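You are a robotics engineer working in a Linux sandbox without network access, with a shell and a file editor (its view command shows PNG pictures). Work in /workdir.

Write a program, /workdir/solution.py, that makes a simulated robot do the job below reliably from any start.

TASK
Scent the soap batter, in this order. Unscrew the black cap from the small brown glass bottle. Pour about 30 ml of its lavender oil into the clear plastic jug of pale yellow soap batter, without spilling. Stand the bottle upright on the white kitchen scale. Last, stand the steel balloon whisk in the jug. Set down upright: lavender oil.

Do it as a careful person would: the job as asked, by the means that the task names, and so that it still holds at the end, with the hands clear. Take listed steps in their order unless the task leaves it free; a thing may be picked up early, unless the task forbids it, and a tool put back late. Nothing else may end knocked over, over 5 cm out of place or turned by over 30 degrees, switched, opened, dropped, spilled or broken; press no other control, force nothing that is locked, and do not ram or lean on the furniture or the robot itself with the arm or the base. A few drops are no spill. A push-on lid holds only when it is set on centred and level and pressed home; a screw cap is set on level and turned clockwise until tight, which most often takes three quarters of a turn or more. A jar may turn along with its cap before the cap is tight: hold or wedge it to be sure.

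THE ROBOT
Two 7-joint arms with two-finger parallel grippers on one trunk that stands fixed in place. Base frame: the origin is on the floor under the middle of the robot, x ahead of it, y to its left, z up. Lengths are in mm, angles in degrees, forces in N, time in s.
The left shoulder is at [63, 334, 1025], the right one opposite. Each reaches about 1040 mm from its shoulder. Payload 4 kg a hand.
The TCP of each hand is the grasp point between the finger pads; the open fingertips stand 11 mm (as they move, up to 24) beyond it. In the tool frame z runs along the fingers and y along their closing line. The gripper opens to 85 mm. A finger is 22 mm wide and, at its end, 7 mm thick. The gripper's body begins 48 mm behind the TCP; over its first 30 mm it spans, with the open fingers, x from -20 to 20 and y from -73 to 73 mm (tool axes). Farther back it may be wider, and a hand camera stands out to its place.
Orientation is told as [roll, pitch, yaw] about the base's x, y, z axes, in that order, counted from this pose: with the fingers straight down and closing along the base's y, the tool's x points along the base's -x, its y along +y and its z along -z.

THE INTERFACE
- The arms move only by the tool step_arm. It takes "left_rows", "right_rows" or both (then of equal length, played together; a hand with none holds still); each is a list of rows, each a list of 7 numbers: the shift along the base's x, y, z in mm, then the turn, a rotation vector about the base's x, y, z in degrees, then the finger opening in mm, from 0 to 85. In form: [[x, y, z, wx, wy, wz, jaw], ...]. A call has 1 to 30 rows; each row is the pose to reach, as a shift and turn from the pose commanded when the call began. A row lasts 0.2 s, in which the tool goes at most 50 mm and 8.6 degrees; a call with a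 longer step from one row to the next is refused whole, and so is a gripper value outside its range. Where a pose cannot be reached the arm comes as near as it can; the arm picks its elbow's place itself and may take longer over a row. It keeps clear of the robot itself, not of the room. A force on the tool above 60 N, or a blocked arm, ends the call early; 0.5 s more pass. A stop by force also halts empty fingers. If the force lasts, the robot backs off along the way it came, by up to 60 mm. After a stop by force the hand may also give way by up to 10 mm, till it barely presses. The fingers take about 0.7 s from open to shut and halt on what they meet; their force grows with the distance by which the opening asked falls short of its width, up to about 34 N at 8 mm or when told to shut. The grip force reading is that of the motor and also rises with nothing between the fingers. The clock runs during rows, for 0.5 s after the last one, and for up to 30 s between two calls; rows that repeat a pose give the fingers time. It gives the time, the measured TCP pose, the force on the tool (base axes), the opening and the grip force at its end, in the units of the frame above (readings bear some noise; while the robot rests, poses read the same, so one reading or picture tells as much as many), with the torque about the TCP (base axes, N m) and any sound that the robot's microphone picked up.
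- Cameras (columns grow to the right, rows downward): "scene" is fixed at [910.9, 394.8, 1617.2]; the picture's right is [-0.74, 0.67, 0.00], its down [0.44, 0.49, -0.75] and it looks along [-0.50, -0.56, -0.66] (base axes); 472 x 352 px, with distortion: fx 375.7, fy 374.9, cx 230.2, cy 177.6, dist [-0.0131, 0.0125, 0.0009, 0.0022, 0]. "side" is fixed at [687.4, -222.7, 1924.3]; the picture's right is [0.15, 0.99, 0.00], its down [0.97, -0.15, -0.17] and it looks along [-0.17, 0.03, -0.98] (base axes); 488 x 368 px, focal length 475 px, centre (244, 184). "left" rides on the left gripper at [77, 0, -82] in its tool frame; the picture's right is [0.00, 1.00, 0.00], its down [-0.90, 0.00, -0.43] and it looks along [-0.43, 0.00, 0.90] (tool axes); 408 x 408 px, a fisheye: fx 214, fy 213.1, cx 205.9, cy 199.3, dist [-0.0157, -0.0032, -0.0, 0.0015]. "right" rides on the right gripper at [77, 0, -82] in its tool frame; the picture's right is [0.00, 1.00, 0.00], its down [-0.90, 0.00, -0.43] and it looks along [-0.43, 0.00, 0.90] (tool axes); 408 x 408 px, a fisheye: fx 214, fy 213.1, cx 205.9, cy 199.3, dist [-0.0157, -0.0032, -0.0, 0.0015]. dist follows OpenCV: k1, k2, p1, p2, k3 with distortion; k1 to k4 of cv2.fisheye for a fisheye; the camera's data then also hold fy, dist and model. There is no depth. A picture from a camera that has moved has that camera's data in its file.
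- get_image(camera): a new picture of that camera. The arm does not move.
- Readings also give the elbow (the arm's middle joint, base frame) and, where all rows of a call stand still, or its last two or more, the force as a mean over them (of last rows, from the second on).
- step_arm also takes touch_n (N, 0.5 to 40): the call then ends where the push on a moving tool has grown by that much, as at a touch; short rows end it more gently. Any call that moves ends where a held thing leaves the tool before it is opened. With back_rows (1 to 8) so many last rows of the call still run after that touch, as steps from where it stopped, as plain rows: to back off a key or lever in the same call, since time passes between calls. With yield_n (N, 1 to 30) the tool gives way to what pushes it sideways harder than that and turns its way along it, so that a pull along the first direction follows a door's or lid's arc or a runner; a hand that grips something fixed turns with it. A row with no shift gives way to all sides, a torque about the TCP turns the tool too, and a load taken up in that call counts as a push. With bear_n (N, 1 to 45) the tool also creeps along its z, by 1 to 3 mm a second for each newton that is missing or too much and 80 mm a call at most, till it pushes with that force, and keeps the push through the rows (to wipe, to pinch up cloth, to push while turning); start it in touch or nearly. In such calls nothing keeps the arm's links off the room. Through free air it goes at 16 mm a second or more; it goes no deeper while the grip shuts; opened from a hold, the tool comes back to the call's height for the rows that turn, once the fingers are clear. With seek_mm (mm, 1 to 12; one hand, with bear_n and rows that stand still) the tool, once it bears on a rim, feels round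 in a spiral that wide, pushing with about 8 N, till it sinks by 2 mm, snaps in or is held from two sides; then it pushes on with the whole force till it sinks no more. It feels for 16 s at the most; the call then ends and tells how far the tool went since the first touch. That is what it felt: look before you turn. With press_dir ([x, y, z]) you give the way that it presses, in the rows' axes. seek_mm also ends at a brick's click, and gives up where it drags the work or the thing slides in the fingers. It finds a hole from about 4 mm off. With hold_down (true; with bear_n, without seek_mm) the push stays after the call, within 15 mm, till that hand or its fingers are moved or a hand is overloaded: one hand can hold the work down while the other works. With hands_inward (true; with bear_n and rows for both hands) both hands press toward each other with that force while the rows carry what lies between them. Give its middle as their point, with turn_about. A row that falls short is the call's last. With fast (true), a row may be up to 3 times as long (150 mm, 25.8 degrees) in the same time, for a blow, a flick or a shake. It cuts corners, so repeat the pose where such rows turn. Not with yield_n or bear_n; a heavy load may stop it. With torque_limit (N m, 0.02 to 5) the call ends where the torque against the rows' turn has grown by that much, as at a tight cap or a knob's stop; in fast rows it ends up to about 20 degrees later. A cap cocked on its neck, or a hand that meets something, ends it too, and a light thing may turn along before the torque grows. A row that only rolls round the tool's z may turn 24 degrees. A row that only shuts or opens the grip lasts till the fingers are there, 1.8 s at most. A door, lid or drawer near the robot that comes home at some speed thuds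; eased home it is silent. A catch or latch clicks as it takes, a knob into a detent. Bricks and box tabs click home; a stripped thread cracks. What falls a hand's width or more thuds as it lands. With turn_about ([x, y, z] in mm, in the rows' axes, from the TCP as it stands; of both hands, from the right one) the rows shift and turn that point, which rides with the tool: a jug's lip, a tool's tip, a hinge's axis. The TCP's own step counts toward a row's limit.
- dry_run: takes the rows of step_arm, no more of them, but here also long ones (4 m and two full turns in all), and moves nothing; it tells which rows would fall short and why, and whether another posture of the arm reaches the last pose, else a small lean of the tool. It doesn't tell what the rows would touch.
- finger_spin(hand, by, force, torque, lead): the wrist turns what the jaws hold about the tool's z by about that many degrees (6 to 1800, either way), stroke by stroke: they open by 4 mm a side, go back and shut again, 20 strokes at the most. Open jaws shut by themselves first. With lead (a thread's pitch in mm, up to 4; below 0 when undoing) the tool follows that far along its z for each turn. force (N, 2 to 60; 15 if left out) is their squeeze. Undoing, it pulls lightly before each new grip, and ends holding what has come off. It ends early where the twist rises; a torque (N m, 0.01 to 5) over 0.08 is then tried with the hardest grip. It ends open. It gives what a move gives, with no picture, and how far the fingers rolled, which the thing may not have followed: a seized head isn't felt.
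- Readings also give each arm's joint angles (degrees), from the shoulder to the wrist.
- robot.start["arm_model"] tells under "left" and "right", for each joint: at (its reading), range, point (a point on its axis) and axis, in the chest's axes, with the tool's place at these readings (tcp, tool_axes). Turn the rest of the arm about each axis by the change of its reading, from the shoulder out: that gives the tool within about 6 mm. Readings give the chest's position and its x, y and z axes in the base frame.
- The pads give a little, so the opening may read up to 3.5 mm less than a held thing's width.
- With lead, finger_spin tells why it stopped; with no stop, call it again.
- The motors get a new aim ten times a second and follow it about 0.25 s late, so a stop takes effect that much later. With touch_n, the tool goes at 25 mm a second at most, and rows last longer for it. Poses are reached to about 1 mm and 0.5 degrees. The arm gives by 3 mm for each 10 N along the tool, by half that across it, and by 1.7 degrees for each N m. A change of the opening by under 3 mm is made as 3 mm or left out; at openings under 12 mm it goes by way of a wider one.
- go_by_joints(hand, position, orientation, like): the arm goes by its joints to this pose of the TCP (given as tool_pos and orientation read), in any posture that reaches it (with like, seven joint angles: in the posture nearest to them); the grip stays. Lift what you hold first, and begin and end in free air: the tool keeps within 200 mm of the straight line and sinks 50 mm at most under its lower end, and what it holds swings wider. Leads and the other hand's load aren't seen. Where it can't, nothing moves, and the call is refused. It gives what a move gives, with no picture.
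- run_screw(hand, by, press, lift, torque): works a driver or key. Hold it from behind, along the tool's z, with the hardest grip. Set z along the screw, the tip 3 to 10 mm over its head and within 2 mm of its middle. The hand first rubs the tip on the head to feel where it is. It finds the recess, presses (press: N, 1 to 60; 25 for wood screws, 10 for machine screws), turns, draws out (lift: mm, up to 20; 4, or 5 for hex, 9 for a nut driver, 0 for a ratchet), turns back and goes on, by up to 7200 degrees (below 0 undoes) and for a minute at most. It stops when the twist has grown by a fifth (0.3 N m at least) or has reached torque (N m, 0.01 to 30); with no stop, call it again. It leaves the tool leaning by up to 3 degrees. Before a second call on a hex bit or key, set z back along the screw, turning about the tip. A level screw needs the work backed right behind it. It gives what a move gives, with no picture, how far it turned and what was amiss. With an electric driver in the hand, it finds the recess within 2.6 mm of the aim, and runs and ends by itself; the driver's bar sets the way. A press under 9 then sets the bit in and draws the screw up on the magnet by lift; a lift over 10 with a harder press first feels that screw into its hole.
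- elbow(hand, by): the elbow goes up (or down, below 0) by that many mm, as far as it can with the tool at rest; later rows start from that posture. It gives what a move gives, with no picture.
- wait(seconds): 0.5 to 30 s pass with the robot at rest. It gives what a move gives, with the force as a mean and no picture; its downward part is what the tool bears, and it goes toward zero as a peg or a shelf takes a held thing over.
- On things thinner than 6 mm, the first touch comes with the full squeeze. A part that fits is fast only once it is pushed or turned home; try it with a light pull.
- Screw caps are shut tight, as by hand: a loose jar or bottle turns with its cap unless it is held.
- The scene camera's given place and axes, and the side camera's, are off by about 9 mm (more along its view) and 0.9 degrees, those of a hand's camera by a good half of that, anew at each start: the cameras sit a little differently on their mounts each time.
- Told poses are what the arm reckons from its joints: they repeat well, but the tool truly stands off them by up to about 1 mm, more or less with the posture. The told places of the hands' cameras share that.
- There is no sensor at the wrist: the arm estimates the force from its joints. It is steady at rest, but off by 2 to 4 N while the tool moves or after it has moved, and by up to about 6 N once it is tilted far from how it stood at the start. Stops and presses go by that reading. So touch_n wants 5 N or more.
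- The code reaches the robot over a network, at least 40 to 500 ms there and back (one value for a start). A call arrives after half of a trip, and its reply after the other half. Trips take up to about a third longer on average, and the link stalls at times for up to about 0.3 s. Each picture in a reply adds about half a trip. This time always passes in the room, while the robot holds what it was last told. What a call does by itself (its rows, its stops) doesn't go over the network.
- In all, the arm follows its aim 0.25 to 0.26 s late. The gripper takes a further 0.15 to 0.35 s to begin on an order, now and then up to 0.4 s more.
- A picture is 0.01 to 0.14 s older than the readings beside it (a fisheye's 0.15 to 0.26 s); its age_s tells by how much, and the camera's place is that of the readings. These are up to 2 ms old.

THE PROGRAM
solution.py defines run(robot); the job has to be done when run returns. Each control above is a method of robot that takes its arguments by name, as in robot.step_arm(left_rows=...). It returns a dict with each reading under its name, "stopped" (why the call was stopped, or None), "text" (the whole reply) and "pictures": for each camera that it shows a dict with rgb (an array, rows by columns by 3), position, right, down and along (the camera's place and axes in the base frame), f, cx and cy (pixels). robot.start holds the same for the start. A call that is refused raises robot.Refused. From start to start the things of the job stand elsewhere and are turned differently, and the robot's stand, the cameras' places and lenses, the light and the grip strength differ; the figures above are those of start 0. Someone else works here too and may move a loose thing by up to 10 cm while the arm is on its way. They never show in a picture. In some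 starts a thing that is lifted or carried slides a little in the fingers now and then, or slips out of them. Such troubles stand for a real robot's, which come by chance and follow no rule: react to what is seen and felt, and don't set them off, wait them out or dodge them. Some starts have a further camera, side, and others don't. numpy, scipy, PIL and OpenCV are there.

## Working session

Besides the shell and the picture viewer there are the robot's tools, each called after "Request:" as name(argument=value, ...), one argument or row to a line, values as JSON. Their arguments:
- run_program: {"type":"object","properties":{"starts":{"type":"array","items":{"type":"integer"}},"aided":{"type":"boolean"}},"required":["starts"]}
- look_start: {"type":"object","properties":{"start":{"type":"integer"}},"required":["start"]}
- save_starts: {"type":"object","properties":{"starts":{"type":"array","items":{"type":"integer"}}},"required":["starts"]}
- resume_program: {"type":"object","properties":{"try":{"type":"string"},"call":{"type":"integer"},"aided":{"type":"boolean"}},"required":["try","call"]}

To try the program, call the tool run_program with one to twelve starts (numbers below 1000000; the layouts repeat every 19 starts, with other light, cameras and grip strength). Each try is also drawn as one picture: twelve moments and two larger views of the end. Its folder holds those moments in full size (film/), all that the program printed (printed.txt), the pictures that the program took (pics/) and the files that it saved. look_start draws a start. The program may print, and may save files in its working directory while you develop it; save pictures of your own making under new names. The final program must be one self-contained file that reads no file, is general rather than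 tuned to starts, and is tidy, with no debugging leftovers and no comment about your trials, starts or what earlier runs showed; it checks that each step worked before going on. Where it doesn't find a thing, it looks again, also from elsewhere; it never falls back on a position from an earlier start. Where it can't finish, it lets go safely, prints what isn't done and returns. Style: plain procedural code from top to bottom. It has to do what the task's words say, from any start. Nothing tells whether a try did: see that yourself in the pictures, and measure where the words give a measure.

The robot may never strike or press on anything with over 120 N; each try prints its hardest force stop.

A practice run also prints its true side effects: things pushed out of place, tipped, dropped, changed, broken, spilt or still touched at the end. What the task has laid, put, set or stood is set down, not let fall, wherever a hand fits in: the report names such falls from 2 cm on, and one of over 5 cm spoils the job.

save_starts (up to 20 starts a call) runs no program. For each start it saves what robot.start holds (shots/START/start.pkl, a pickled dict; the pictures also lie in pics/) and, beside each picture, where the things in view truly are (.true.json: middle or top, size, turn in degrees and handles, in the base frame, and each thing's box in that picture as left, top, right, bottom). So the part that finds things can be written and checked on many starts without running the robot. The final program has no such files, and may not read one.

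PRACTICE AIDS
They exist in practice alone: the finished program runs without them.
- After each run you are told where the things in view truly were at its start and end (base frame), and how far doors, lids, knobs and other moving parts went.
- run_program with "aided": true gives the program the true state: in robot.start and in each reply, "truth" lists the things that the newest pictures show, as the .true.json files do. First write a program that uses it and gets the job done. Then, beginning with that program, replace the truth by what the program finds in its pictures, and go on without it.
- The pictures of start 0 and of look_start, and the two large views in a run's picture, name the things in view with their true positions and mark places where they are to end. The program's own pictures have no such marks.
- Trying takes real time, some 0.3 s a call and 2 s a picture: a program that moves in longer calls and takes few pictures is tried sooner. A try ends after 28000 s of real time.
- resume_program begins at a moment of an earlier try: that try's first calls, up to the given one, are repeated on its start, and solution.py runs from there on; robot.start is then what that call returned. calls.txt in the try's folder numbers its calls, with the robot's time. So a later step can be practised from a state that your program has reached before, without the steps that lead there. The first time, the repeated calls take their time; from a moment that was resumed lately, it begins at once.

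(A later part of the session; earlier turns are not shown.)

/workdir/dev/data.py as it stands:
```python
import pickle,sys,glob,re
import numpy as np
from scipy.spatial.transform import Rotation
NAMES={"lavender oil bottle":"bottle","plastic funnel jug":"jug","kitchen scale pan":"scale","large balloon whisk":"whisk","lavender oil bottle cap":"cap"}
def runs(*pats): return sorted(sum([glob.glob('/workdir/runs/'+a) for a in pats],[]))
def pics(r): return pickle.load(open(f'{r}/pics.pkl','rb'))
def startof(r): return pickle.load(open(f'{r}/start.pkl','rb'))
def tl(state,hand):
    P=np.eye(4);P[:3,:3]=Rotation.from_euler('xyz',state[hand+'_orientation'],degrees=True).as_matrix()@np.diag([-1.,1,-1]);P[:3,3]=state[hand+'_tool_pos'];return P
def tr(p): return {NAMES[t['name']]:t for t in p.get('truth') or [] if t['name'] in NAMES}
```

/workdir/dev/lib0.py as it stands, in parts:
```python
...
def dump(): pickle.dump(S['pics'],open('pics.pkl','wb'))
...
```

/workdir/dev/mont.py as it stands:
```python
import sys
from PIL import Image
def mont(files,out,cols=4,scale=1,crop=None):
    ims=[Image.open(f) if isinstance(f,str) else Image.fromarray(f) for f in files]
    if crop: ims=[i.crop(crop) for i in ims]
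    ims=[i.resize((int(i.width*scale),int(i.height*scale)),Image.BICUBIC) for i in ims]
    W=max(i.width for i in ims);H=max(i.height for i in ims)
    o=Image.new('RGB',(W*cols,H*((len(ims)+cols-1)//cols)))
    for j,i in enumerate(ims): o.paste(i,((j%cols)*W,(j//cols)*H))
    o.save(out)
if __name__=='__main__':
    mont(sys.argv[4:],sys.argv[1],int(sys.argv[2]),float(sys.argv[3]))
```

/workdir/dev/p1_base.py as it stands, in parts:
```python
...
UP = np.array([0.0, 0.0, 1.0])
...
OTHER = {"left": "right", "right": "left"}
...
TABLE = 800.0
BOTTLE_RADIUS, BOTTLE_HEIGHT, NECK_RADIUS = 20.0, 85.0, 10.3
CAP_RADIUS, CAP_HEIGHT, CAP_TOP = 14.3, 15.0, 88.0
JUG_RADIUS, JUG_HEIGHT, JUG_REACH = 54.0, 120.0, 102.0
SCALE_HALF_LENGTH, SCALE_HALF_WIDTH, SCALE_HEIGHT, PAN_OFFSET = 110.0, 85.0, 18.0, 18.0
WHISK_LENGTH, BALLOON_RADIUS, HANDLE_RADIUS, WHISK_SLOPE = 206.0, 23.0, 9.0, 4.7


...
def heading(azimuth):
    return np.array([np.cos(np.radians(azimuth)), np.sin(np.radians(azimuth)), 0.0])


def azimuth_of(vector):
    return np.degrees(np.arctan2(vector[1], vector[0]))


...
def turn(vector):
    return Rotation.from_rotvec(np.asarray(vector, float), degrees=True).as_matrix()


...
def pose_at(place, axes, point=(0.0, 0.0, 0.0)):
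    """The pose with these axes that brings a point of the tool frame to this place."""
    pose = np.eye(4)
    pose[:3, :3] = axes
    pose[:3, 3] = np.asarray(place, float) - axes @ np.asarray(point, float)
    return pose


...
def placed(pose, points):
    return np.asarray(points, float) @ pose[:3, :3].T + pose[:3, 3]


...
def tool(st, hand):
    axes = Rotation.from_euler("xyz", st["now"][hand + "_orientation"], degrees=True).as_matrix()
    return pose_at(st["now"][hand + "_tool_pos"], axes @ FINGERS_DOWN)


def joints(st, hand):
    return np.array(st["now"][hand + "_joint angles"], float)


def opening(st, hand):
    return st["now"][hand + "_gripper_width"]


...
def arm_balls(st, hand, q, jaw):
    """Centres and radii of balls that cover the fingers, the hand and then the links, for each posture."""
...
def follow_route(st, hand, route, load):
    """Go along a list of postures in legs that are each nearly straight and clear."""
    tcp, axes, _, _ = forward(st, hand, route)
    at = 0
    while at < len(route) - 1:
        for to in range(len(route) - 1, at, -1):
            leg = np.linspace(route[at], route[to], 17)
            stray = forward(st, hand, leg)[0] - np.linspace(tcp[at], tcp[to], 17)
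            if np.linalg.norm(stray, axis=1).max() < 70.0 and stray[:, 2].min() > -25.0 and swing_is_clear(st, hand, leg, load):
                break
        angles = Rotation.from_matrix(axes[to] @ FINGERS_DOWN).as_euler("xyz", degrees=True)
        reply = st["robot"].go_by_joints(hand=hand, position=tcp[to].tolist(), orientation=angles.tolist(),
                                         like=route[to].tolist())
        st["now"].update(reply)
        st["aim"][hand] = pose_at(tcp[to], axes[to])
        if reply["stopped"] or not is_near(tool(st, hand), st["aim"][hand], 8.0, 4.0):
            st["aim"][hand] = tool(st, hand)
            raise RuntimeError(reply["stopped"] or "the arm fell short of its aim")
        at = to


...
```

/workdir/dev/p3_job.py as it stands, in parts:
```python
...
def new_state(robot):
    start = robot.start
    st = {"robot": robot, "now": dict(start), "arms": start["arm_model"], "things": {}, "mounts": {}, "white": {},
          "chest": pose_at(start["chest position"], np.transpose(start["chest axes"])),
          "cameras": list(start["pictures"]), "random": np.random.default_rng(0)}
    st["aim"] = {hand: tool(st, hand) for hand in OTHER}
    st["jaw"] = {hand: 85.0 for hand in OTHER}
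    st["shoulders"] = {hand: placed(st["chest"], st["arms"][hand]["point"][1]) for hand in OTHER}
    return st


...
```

View /workdir/dev/a.png

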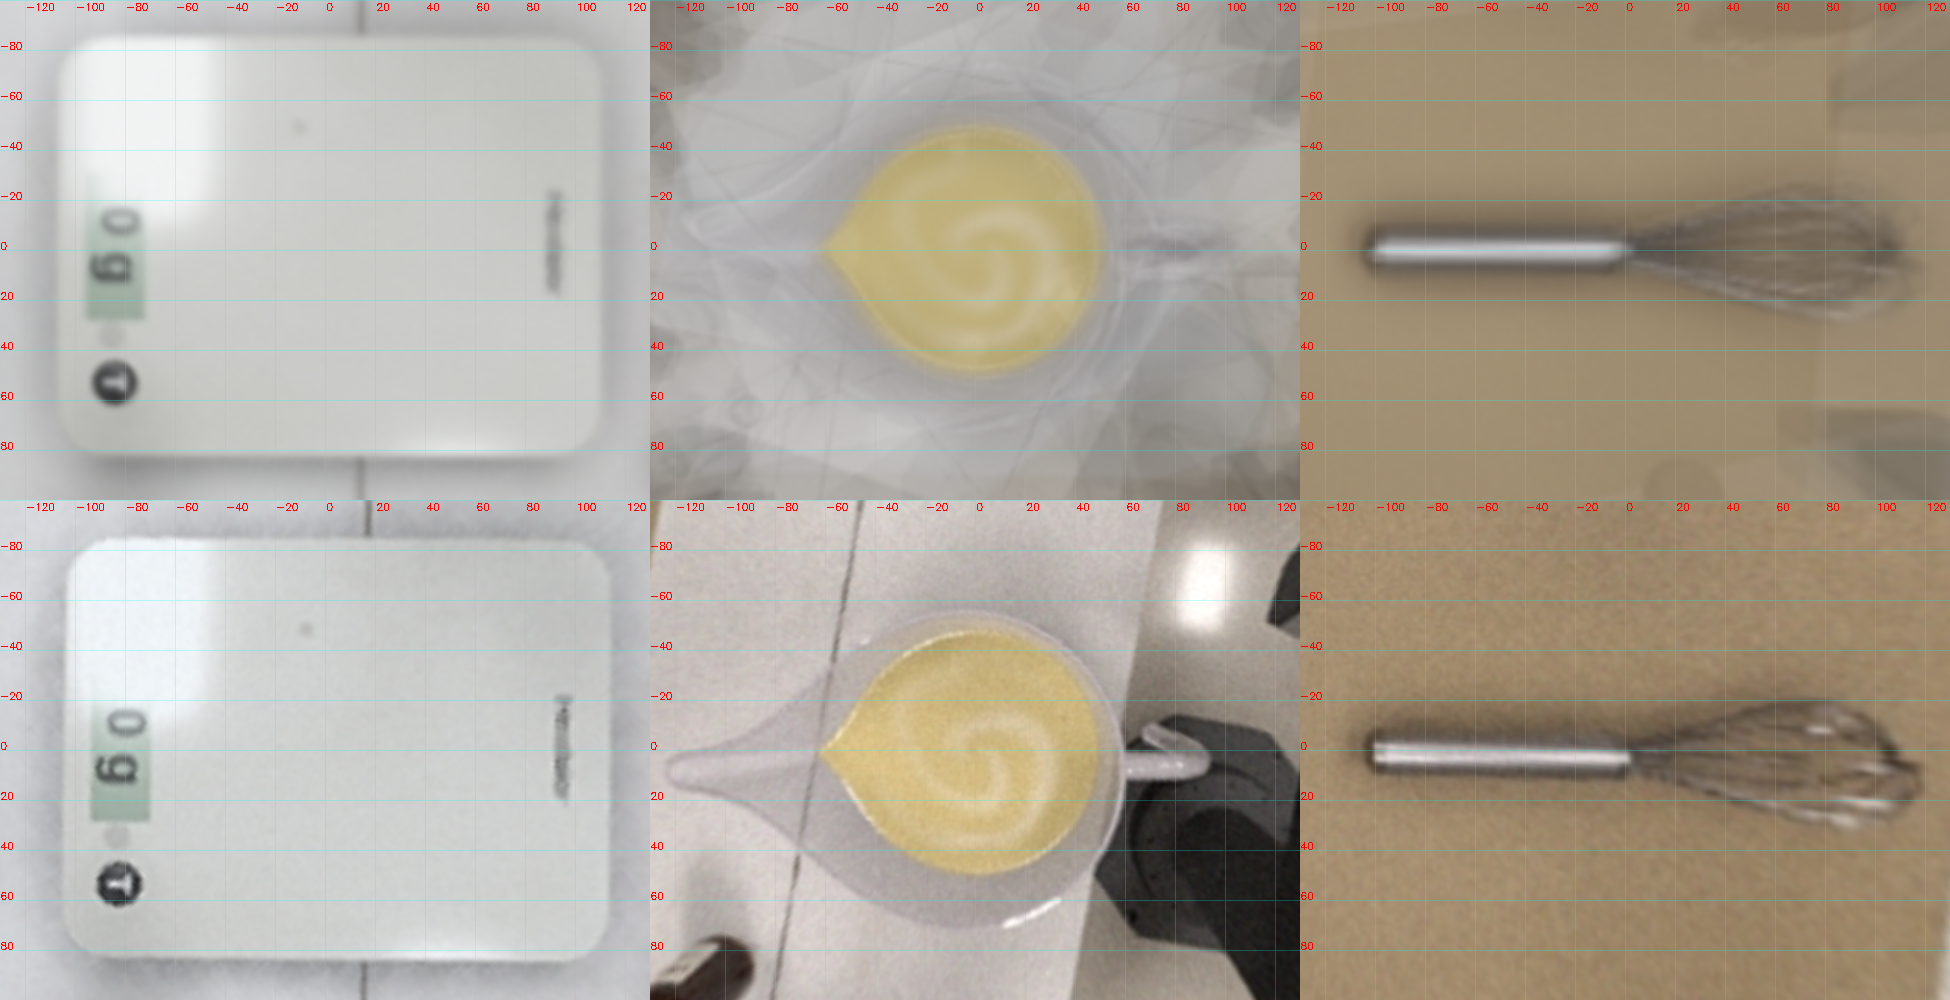

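```bash
cd /workdir/dev && cat > p2_see.py <<'E'
# ---------------------------------------------------------------- pictures

# A finger's outline in the tool frame, as its hand's camera sees it with the jaws wide open.
FINGER_OUTLINE = np.array([[11, 49.5, -2], [11, 49.5, 11], [11, 42.5, 11], [-11, 42.5, 11], [-11, 42.5, -22]])


def pixels_of(view, rays):
    """Rows and columns at which a fisheye camera shows points given in its own frame."""
    x, y, z = np.moveaxis(rays, -1, 0)
    off_axis = np.hypot(x, y) + 1e-9
    angle = np.minimum(np.arctan2(off_axis, z), 1.6)
    spread = angle * np.polyval([*view["dist"][::-1], 1.0], angle ** 2) / off_axis
    return np.stack([view["fy"] * y * spread + view["cy"], view["f"] * x * spread + view["cx"]])


def sample(view, layer, points):
    """The values of a layer of the picture at points of the base frame; NaN where they are hidden."""
    pixels = pixels_of(view, placed(np.linalg.inv(view["pose"]), points))
    return ndimage.map_coordinates(view[layer], pixels, order=1, cval=np.nan)


def mean_seen(values):
    """The mean over the last axis; it shrinks toward zero when over a third of the values is hidden."""
    return np.nansum(values, -1) / np.maximum(np.isfinite(values).sum(-1), 0.67 * values.shape[-1])


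def grid(centre, reach, spacing):
    lines = [c + s * np.arange(-round(r / s), round(r / s) + 1) for c, r, s in zip(centre, reach, spacing)]
    return np.stack(np.meshgrid(*lines), -1).reshape(-1, len(lines))


def best_of(score, guesses, spacing, rounds=4):
    """The guess with the best score, refined on ever finer grids round it, and that score."""
    spacing = np.asarray(spacing, float)
    for _ in range(rounds + 1):
        scores = np.concatenate([score(part) for part in np.array_split(guesses, len(guesses) // 3000 + 1)])
        best = guesses[scores.argmax()]
        guesses = grid(best, 1.5 * spacing, np.maximum(spacing / 2.0, 1e-6))
        spacing = spacing / 2.0
    return best, scores.max()


def hidden_pixels(st, view, hand):
    """Where the picture shows the robot's own arms, or nothing."""
    rows, columns = np.indices(view["rgb"].shape[:2])
    hidden = (np.hypot(columns - view["cx"], rows - view["cy"]) > 1.07 * view["f"]).astype(np.uint8)
    other = OTHER[hand]
    centres, radii = arm_balls(st, other, joints(st, other)[None], opening(st, other))
    rays = placed(np.linalg.inv(view["pose"]), centres[0])
    sizes = 1.2 * view["f"] * np.arcsin(np.minimum(radii / np.linalg.norm(rays, axis=1), 1.0))
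    for (row, column), size, ray in zip(pixels_of(view, rays).T, sizes, rays):
        if ray[2] > 0:
            cv2.circle(hidden, (int(column), int(row)), int(size), 1, -1)
    y = opening(st, hand) / 2.0
    z = 25.0 - 13.0 * (y / 42.5) ** 2
    half = np.array([[-13, y - 2, z - 40], [-13, y - 2, z], [13, y - 2, z], [13, y + 9, z], [13, y + 16, z - 15],
                     [13, y + 16, z - 36], [20, y + 36, z - 40], [20, 90, -65], [-20, 60, -90]])
    outline = pixels_of(view, placed(np.linalg.inv(st["mounts"][hand]), np.vstack([half[::-1], half * [1, -1, 1]])))
    return cv2.fillPoly(hidden, [outline[::-1].T.round().astype(np.int32)], 1) > 0


def develop(st, picture, hand):
    """Add to a picture its camera's pose and layers of brightness and tint, counted from the table's white."""
    view = dict(picture, pose=tool(st, hand) @ st["mounts"][hand])
    rgb = cv2.GaussianBlur(picture["rgb"].astype(np.float32), (0, 0), 0.6) / st["white"][hand]
    rgb[hidden_pixels(st, view, hand)] = np.nan
    rgb /= np.nanpercentile(rgb.max(2), 90)
    red, green, blue = np.moveaxis(np.log(rgb + 0.06), 2, 0)
    view.update(light=rgb.max(2), brown=red - blue, red=red - green, green=green - 0.7 * red - 0.3 * blue,
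                yellow=green - blue - 1.5 * np.abs(red - green))
    return view


def look(st, hand):
    return develop(st, st["robot"].get_image(camera=hand)["pictures"][hand], hand)


def calibrate(st, hand, picture):
    """From a picture of the open fingers over the table, learn how the camera sits and how it tints white."""
    axes = np.column_stack([picture["right"], picture["down"], picture["along"]])
    told = np.linalg.inv(tool(st, hand)) @ pose_at(picture["position"], Rotation.from_matrix(axes).as_matrix())
    points, inward = [], []
    for side in (1.0, -1.0):
        corners = placed(np.linalg.inv(told), FINGER_OUTLINE * [1.0, side, 1.0])
        for a, b in zip(corners[:-1], corners[1:]):
            points += list(np.linspace(a, b, 9)[1:-1])
            inward += [side * np.cross(b, a) / np.linalg.norm(np.cross(b, a))] * 7
    probes = np.array(points) + 0.8 * np.array([-1.0, 1.0])[:, None, None] * np.array(inward)
    shade = np.log(cv2.GaussianBlur(picture["rgb"].max(2).astype(np.float32), (0, 0), 0.8) + 150.0)

    def outline_contrast(guesses):
        rays = (probes - guesses[:, None, None, :3]) @ turn(guesses[:, 3:] * UP)[:, None]
        values = ndimage.map_coordinates(shade, pixels_of(picture, rays), order=1)
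        return (values[:, 0] - values[:, 1]).mean(1)

    spacing = [1.5, 1.5, 1.5, 1.0]
    error, contrast = best_of(outline_contrast, grid(np.zeros(4), [15.0, 15.0, 21.0, 1.0], spacing), spacing)
    st["mounts"][hand] = told @ pose_at(error[:3], turn(error[3] * UP))
    colours = cv2.blur(picture["rgb"], (5, 5)).reshape(-1, 3)
    colours = colours[colours.max(1) < 250].astype(float)
    white = np.median(colours[colours[:, 2] >= np.percentile(colours[:, 2], 90)], axis=0)
    st["white"][hand] = (white / white.mean()).astype(np.float32)
    return error, contrast


# ---------------------------------------------------------------- what the things look like
# Each score takes guesses [x, y, azimuth] and gives about 1 where the picture shows the thing, 0 where not.

def probe(view, layer, guesses, points):
    """A layer's values at points [along, across, height] of a thing, for each guess."""
    return sample(view, layer, points @ turn(-guesses[:, 2:] * UP) + (guesses * [1.0, 1.0, 0.0] + TABLE * UP)[:, None])


def contrast(view, layer, guesses, low, high, full):
    """By how much a layer is higher at each of some points than at its partner, from -1 to 1."""
    return np.tanh(1.5 * (probe(view, layer, guesses, high) - probe(view, layer, guesses, low)) / full)


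def ring(radius, height, angles=range(0, 360, 20)):
    return np.array([radius * heading(angle) + height * UP for angle in angles])


def bottle_score(view, guesses, capped):
    """A dark top over a dark red shoulder, against something lighter."""
    eye = view["pose"][:3, 3]
    guesses = np.column_stack([guesses[:, :2], azimuth_of((guesses - eye).T)])
    radius, height = (CAP_RADIUS, CAP_TOP) if capped else (NECK_RADIUS, BOTTLE_HEIGHT)
    edge = 0.006 * (eye[2] - TABLE)
    far, sides = range(-90, 91, 15), [side * angle for side in (1, -1) for angle in (70, 90, 110, 130)]
    top = contrast(view, "light", guesses, ring(radius - edge, height, far), ring(radius + edge, height, far), 0.5)
    flanks = contrast(view, "light", guesses, ring(BOTTLE_RADIUS - edge, 58.0, sides), ring(BOTTLE_RADIUS + edge, 58.0, sides), 0.5)
    shoulder = ring(17.0, 65.0, range(110, 251, 20))
    body = np.vstack([shoulder, ring(0.6 * radius, height, range(0, 360, 60)), ring(radius, 76.0, (150, 210))])
    dark = np.clip(2.5 - 4.0 * probe(view, "light", guesses, body), 0.0, 1.0)
    red = np.clip(mean_seen(probe(view, "red", guesses, shoulder)) / 0.1, 0.0, 1.0)
    return (0.6 * mean_seen(top) + 0.4 * mean_seen(flanks)) * mean_seen(dark) ** 2 * (0.5 + 0.5 * red)


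def batter_score(view, guesses):
    """A yellow disc. Its near edge is left out, for there the batter also shows through the jug's wall."""
    guesses = np.column_stack([guesses[:, :2], azimuth_of((guesses - view["pose"][:3, 3]).T)])
    far = range(-105, 106, 10)
    edge = contrast(view, "yellow", guesses, ring(BATTER_RADIUS + 4.0, BATTER_HEIGHT, far), ring(BATTER_RADIUS - 4.0, BATTER_HEIGHT, far), 0.25)
    inside = probe(view, "yellow", guesses, np.vstack([ring(BATTER_RADIUS - 6.0, BATTER_HEIGHT), ring(24.0, BATTER_HEIGHT)]))
    return mean_seen(edge) * mean_seen(np.clip(inside / 0.15, 0.0, 1.0))


def jug_score(view, guesses):
    """The batter, drawn out to a point toward the spout."""
    point = np.vstack([ring(BATTER_RADIUS + out, BATTER_HEIGHT, range(180 - half, 181 + half, 3)) for out, half in ((3, 15), (7, 6), (11, 0))])
    return batter_score(view, guesses) * (0.8 + 0.2 * mean_seen(np.tanh(probe(view, "yellow", guesses, point) / 0.25)))


def button_score(view, guesses):
    rim = contrast(view, "light", guesses, ring(6.0, 21.0, range(0, 360, 45)), ring(14.0, SCALE_HEIGHT, range(0, 360, 45)), 0.4)
    return np.maximum(mean_seen(rim), 0.0)


def scale_score(view, guesses):
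    """From the place of its black button on: a greenish display, a blank pan and the maker's name beyond."""
    def patch(along, across):
        return np.array([[a, b, SCALE_HEIGHT] for a in along for b in across]) - BUTTON
    across = np.arange(-20.0, 21.0, 8.0)
    display = contrast(view, "green", guesses, patch((-104.0, -62.0), across), patch((-90.0, -78.0), across), 0.04)
    name = contrast(view, "light", guesses, patch((91.0, 91.0), 0.8 * across), patch((82.0, 100.0), 0.8 * across), 0.12)
    pan = np.clip(5.0 * probe(view, "light", guesses, patch((-45.0, 10.0, 65.0), (-65.0, 0.0, 65.0))) - 2.5, 0.0, 1.0)
    return button_score(view, guesses) * (0.6 * mean_seen(display) + 0.4 * mean_seen(name)) * mean_seen(pan)


def whisk_points(along, across):
    """Points beside the axis of the lying whisk, counted from its middle toward the balloon."""
    along, across = np.broadcast_arrays(np.asarray(along, float), across)
    height = BALLOON_RADIUS - (WHISK_LENGTH / 2 - BALLOON_RADIUS - along) * np.sin(np.radians(WHISK_SLOPE))
    return np.column_stack([along, across, height])


def steel_contrast(view, guesses, inner, outer):
    """How much greyer or darker some points are than the bare ground beside them."""
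    greyer = probe(view, "brown", guesses, outer) - probe(view, "brown", guesses, inner)
    ground = probe(view, "light", guesses, outer)
    darker = 1.0 - probe(view, "light", guesses, inner) / (ground + 0.01)
    return np.tanh(3.0 * (np.maximum(greyer, 0.0) + np.maximum(darker, 0.0))) * np.clip(5.0 * ground - 1.5, 0.0, 1.0)


def thin_steel_score(view, guesses):
    return mean_seen(steel_contrast(view, guesses, ring(0.0, 16.0, range(0, 360, 45)), ring(24.0, 16.0, range(0, 360, 45))))


def whisk_score(view, guesses):
    """A slim handle and a widening balloon with bare ground all round."""
    handle, balloon, width = np.arange(-95.0, -5.0, 14.0), np.array([15.0, 35.0, 55.0, 70.0, 85.0]), np.array([6.0, 13.0, 19.0, 22.0, 21.0])
    slim = np.minimum(*[steel_contrast(view, guesses, whisk_points(handle, 5.5 * side), whisk_points(handle, 17.0 * side)) for side in (1, -1)])
    wires = np.minimum(*[sum(steel_contrast(view, guesses, whisk_points(balloon, share * side * width), whisk_points(balloon, side * (width + 12.0)))
                             for share in (0.2, 0.5, 0.8)) / 3.0 for side in (1, -1)])
    across = np.array([-4.0, 0.0, 4.0])
    butt = steel_contrast(view, guesses, whisk_points(-98.0, across), whisk_points(-112.0, across))
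    tip = steel_contrast(view, guesses, whisk_points(97.0, across), whisk_points(114.0, across))
    return mean_seen(slim) * np.sqrt(mean_seen(wires)) * (0.2 + 0.6 * mean_seen(butt) + 0.2 * mean_seen(tip))


def sight(st, view, name, near, reach):
    """The best match for a thing within reach of a place, and its score."""
    def bottle(view, guesses):
        return bottle_score(view, guesses, "cap" not in st["things"])

    hint, score, spacing, turning, keep = {
        "bottle": (bottle, bottle, 4.0, 0.0, 5), "jug": (batter_score, jug_score, 6.0, 10.0, 5),
        "scale": (button_score, scale_score, 4.0, 4.0, 100), "whisk": (thin_steel_score, whisk_score, 6.0, 6.0, 400)}[name]
    spacing = min(spacing, reach / 12.0)
    places = grid([near[0], near[1], 0.0], [reach, reach, 0.0], [spacing, spacing, 1.0])
    places = places[np.isfinite(probe(view, "light", places, ring(0.0, 50.0, [0]))[:, 0]) & (places[:, 0] > 230.0)]
    hints = np.concatenate([hint(view, part) for part in np.array_split(places, len(places) // 3000 + 1)])
    turns = np.arange(0.0, 360.0, turning or 360.0)[:, None] * UP
    guesses = (places[np.argsort(-hints)[:keep], None] + turns).reshape(-1, 3)
    (x, y, azimuth), match = best_of(lambda part: score(view, part), guesses, [spacing, spacing, turning])
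    place = np.array([x, y, TABLE]) - (turn(azimuth * UP) @ BUTTON if name == "scale" else 0.0)
    return {"place": place, "azimuth": azimuth}, match


E
python - <<'E'
s=open('p1_base.py').read()
s=s.replace('''JUG_RADIUS, JUG_HEIGHT, JUG_REACH = 54.0, 120.0, 102.0
''','''JUG_RADIUS, JUG_HEIGHT, JUG_REACH = 54.0, 120.0, 104.0
BATTER_RADIUS, BATTER_HEIGHT = 49.0, 86.0
''').replace('''110.0, 85.0, 18.0, 18.0
''','''110.0, 85.0, 18.0, 18.0
BUTTON = np.array([-86.0, -55.0, 0.0])
''')
open('p1_base.py','w').write(s)
E
cat > ev.py <<'E'
from data import *
import time,os
exec(open('/workdir/dev/p1_base.py').read()); exec(open('/workdir/dev/p2_see.py').read())
from mont import mont
np.set_printoptions(precision=1,suppress=True,linewidth=220)
def state(r,P=None,cal=((2,'left'),(46,'right'))):
    start=startof(r); P=P or pics(r)
    st={"now":dict(start),"arms":start["arm_model"],"things":{},"mounts":{},"white":{},"chest":pose_at(start["chest position"],np.transpose(start["chest axes"]))}
    st["shoulders"]={h:placed(st["chest"],st["arms"][h]["point"][1]) for h in OTHER}
    f=r+'/cal.pkl'
    if os.path.exists(f): st['mounts'],st['white']=pickle.load(open(f,'rb'))
    else:
        for i,h in cal:
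            if i>=len(P): i=5
            st['now']=P[i]['state']; calibrate(st,h,P[i])
        pickle.dump((st['mounts'],st['white']),open(f,'wb'))
    return st
def viewof(st,p):
    st['now']=p['state']; return develop(st,p,p['cam'])
def true_thing(T,n):
    t=T[n]; p=np.array(t.get('centre',t.get('top'))); p[2]=TABLE; a=t['yaw']
    if n=='scale': a+=90; p-=18*heading(a)
    if n=='jug': p+=5*heading(a)
    return p,a
E
cat > v1.py <<'E'
from ev import *
ims=[]
for r in runs('011*','012*'):
    P=pics(r); st=state(r,P); o=[]; t=time.time()
    for i in (1,5,46,47,48,2,4):
        if i<len(P):
            st['now']=P[i]['state']; e,c=calibrate(st,P[i]['cam'],P[i]); w=st['white'][P[i]['cam']]; o.append(f'{e}{c:.2f} {w[0]/w[2]:.2f}')
    print(r[-2:],*o,round(time.time()-t))
r=runs('012_start23')[0];P=pics(r); st=state(r,P)
for i in (1,2,7,8,9,10,14,49):
    v=viewof(st,P[i]); im=v['rgb'].copy(); im[np.isnan(v['light']),2]=200; ims.append(im)
mont(ims,'a.png',4,1.1)
E
python v1.py
```

```text
t1 [ 1.2 -4.9 -3.4  0.9]0.23 1.05 [ 2.2 -2.2  2.2  0.4]0.27 1.06 [ 3.  -2.3  2.2  0.2]0.27 1.05 [ 1.4 -2.4  2.8  0.2]0.28 1.05 [ 1.8 -2.1  1.6  0.2]0.24 1.06 [-0.7 -0.5 -3.6  0.1]0.29 1.08 [-0.1 -1.1 -3.8  0.2]0.20 1.07 3
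t5 [ 6.6 -1.3 -7.6  0.6]0.25 1.04 [ 7.3 -2.1 -8.   0.8]0.23 1.04 [ 7.3 -1.1 -7.6  0.4]0.24 1.04 [ 6.7 -0.9 -7.7  0.2]0.30 1.04 [ 6.2 -0.7 -9.1  0.4]0.23 1.14 [-0.1  1.8 -2.8 -0.1]0.28 1.04 [-0.4  1.8 -3.7  0.2]0.24 1.04 3
21 [6.5 3.7 4.7 1.1]0.20 1.11 [5.8 1.9 5.2 0.4]0.29 1.12 [6.  2.7 4.1 0.2]0.23 1.12 [6.4 2.6 5.1 0.6]0.34 1.12 [6.4 2.6 4.7 0.6]0.24 1.12 [-1.4  2.5  2.5 -0.4]0.22 1.06 [-1.6  1.5  3.1 -0.1]0.20 1.06 3
23 [-5.9 -8.9 -3.7  1.1]0.21 1.05 [-3.7 -7.9  2.   0.6]0.25 1.05 [-4.1 -7.7  2.2  0.8]0.21 1.05 [-3.1 -6.9  3.   0.8]0.31 1.06 [-2.8 -6.4  3.   0.8]0.23 1.10 [-2.9  6.4  1.  -0.3]0.31 0.99 [-3.3  6.6  1.1 -0.5]0.25 0.99 3
25 [-4.1 -1.   4.5  0.2]0.23 1.03 [-3.4 -0.3  5.2 -0.1]0.26 1.03 [-3.4 -0.1  5.1  0.2]0.24 1.03 [-4.1  0.2  5.8  0.1]0.31 1.04 [-3.9  0.1  6.   0. ]0.24 1.37 [ -2.4   4.4 -11.3  -0.2]0.32 1.05 [ -4.7   2.8 -17.5   0.2]0.22 1.04 2
26 [-1.1 -0.9 -1.2  0.3]0.23 0.83 [ 1.6 -1.4 -6.1 -0.5]0.23 0.83 [-1.1  0.4 -0.5 -0.1]0.19 0.85 [-1.3 -2.  -0.1 -0.6]0.20 0.83 [ 0.8 -3.1 -6.6 -0.6]0.17 0.97 [10.9 -3.4 -7.4  0. ]0.24 0.96 [10.6 -2.5 -7.2  0.1]0.21 0.96 3
27 [-0.1  1.2 -2.2  0.4]0.22 1.02 [-0.4  0.8 -1.5 -0.1]0.22 1.02 [-0.9 -4.2  0.3  0.1]0.25 0.99 [-1.1 -3.8 -0.3  0.1]0.20 0.99 1
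28 [-8.5 -3.4  0.2 -0.9]0.19 1.08 [-5.9 -2.6  7.4 -0.1]0.32 1.08 [-5.5 -1.8  6.4 -0.4]0.29 1.09 [-5.  -3.8  6.5 -0.4]0.31 1.09 [-5.2 -4.1  5.6 -0.3]0.26 1.22 [ 1.8  1.2 -3.4  0.1]0.20 1.12 [  0.   -0.1 -10.7   0.1]0.16 1.11 3
29 [-4.   0.6  5.1  0.6]0.26 1.03 [-4.1 -0.1  6.   0.5]0.28 1.03 [-4.3  0.7  5.8  0.1]0.24 1.02 [-4.4 -0.7  5.4 -0.1]0.23 1.02 [-3.8 -0.5  4.7  0.4]0.23 1.03 [ 2.1 -3.8 -1.9  0.1]0.28 0.94 [ 0.4 -4.6 -7.8  0.4]0.20 0.94 3
30 [-0.6  0.7  3.4  0.1]0.24 1.00 [-0.5 -0.6  3.8 -0.7]0.23 1.00 [-1.4  1.5  4.1 -0.2]0.28 1.00 [-0.3 -0.8  4.4 -0.4]0.29 1.00 [-0.5 -0.5  4.3 -0.2]0.24 1.00 [ 0.8  1.9  5.2 -0.2]0.29 0.99 [ 1.2  2.2  5.2 -0.4]0.23 0.99 2
31 [-0.2 -1.9 -1.8 -0.1]0.24 0.88 [-0.8 -3.  -1.7 -0.4]0.22 0.87 [-0.8 -0.6 -2.  -0.3]0.27 0.89 [-2.5 -1.1 -1.8 -0.9]0.18 0.87 [-1.8 -1.2 -1.9 -0.4]0.21 0.87 [  5.2   1.9 -10.4   0.8]0.26 0.90 [  5.5   1.2 -11.2   0.7]0.19 0.90 3
32 [ 0.2 -6.2 -0.5  0.7]0.19 1.05 [ 1.  -4.3  5.2  0.1]0.26 1.06 [ 1.6 -4.3  3.9  0.2]0.26 1.06 [ 0.6 -7.7  0.2 -0.1]0.22 1.04 [ 1.1 -7.4  0.8 -0.1]0.18 1.04 2
33 [ 2.1 -1.4  3.2  0. ]0.27 0.98 [ 2.1 -0.9  2.7  0.4]0.25 0.98 [ 2.2 -0.8  3.1 -0.1]0.23 0.99 [ 1.3 -1.9  3.  -0.2]0.28 0.98 [ 2.2 -2.1  3.1 -0.1]0.23 1.04 [-0.4 -1.5  7.2 -0.3]0.29 0.94 [-0.6 -2.3  6.8 -0.1]0.22 0.94 3
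34 [ 4.2 -4.  -3.3  0.2]0.24 0.97 [ 4.9 -2.9 -2.2  0.1]0.26 0.97 [ 5.  -2.9 -2.3  0.1]0.24 0.97 [ 4.5 -2.7 -2.1 -0.2]0.22 0.97 [ 4.7 -2.9 -2.4  0.1]0.25 0.97 [ 5.2  3.2  3.3 -0.2]0.28 0.95 [ 5.   2.3  2.8 -0.1]0.24 0.95 2
```

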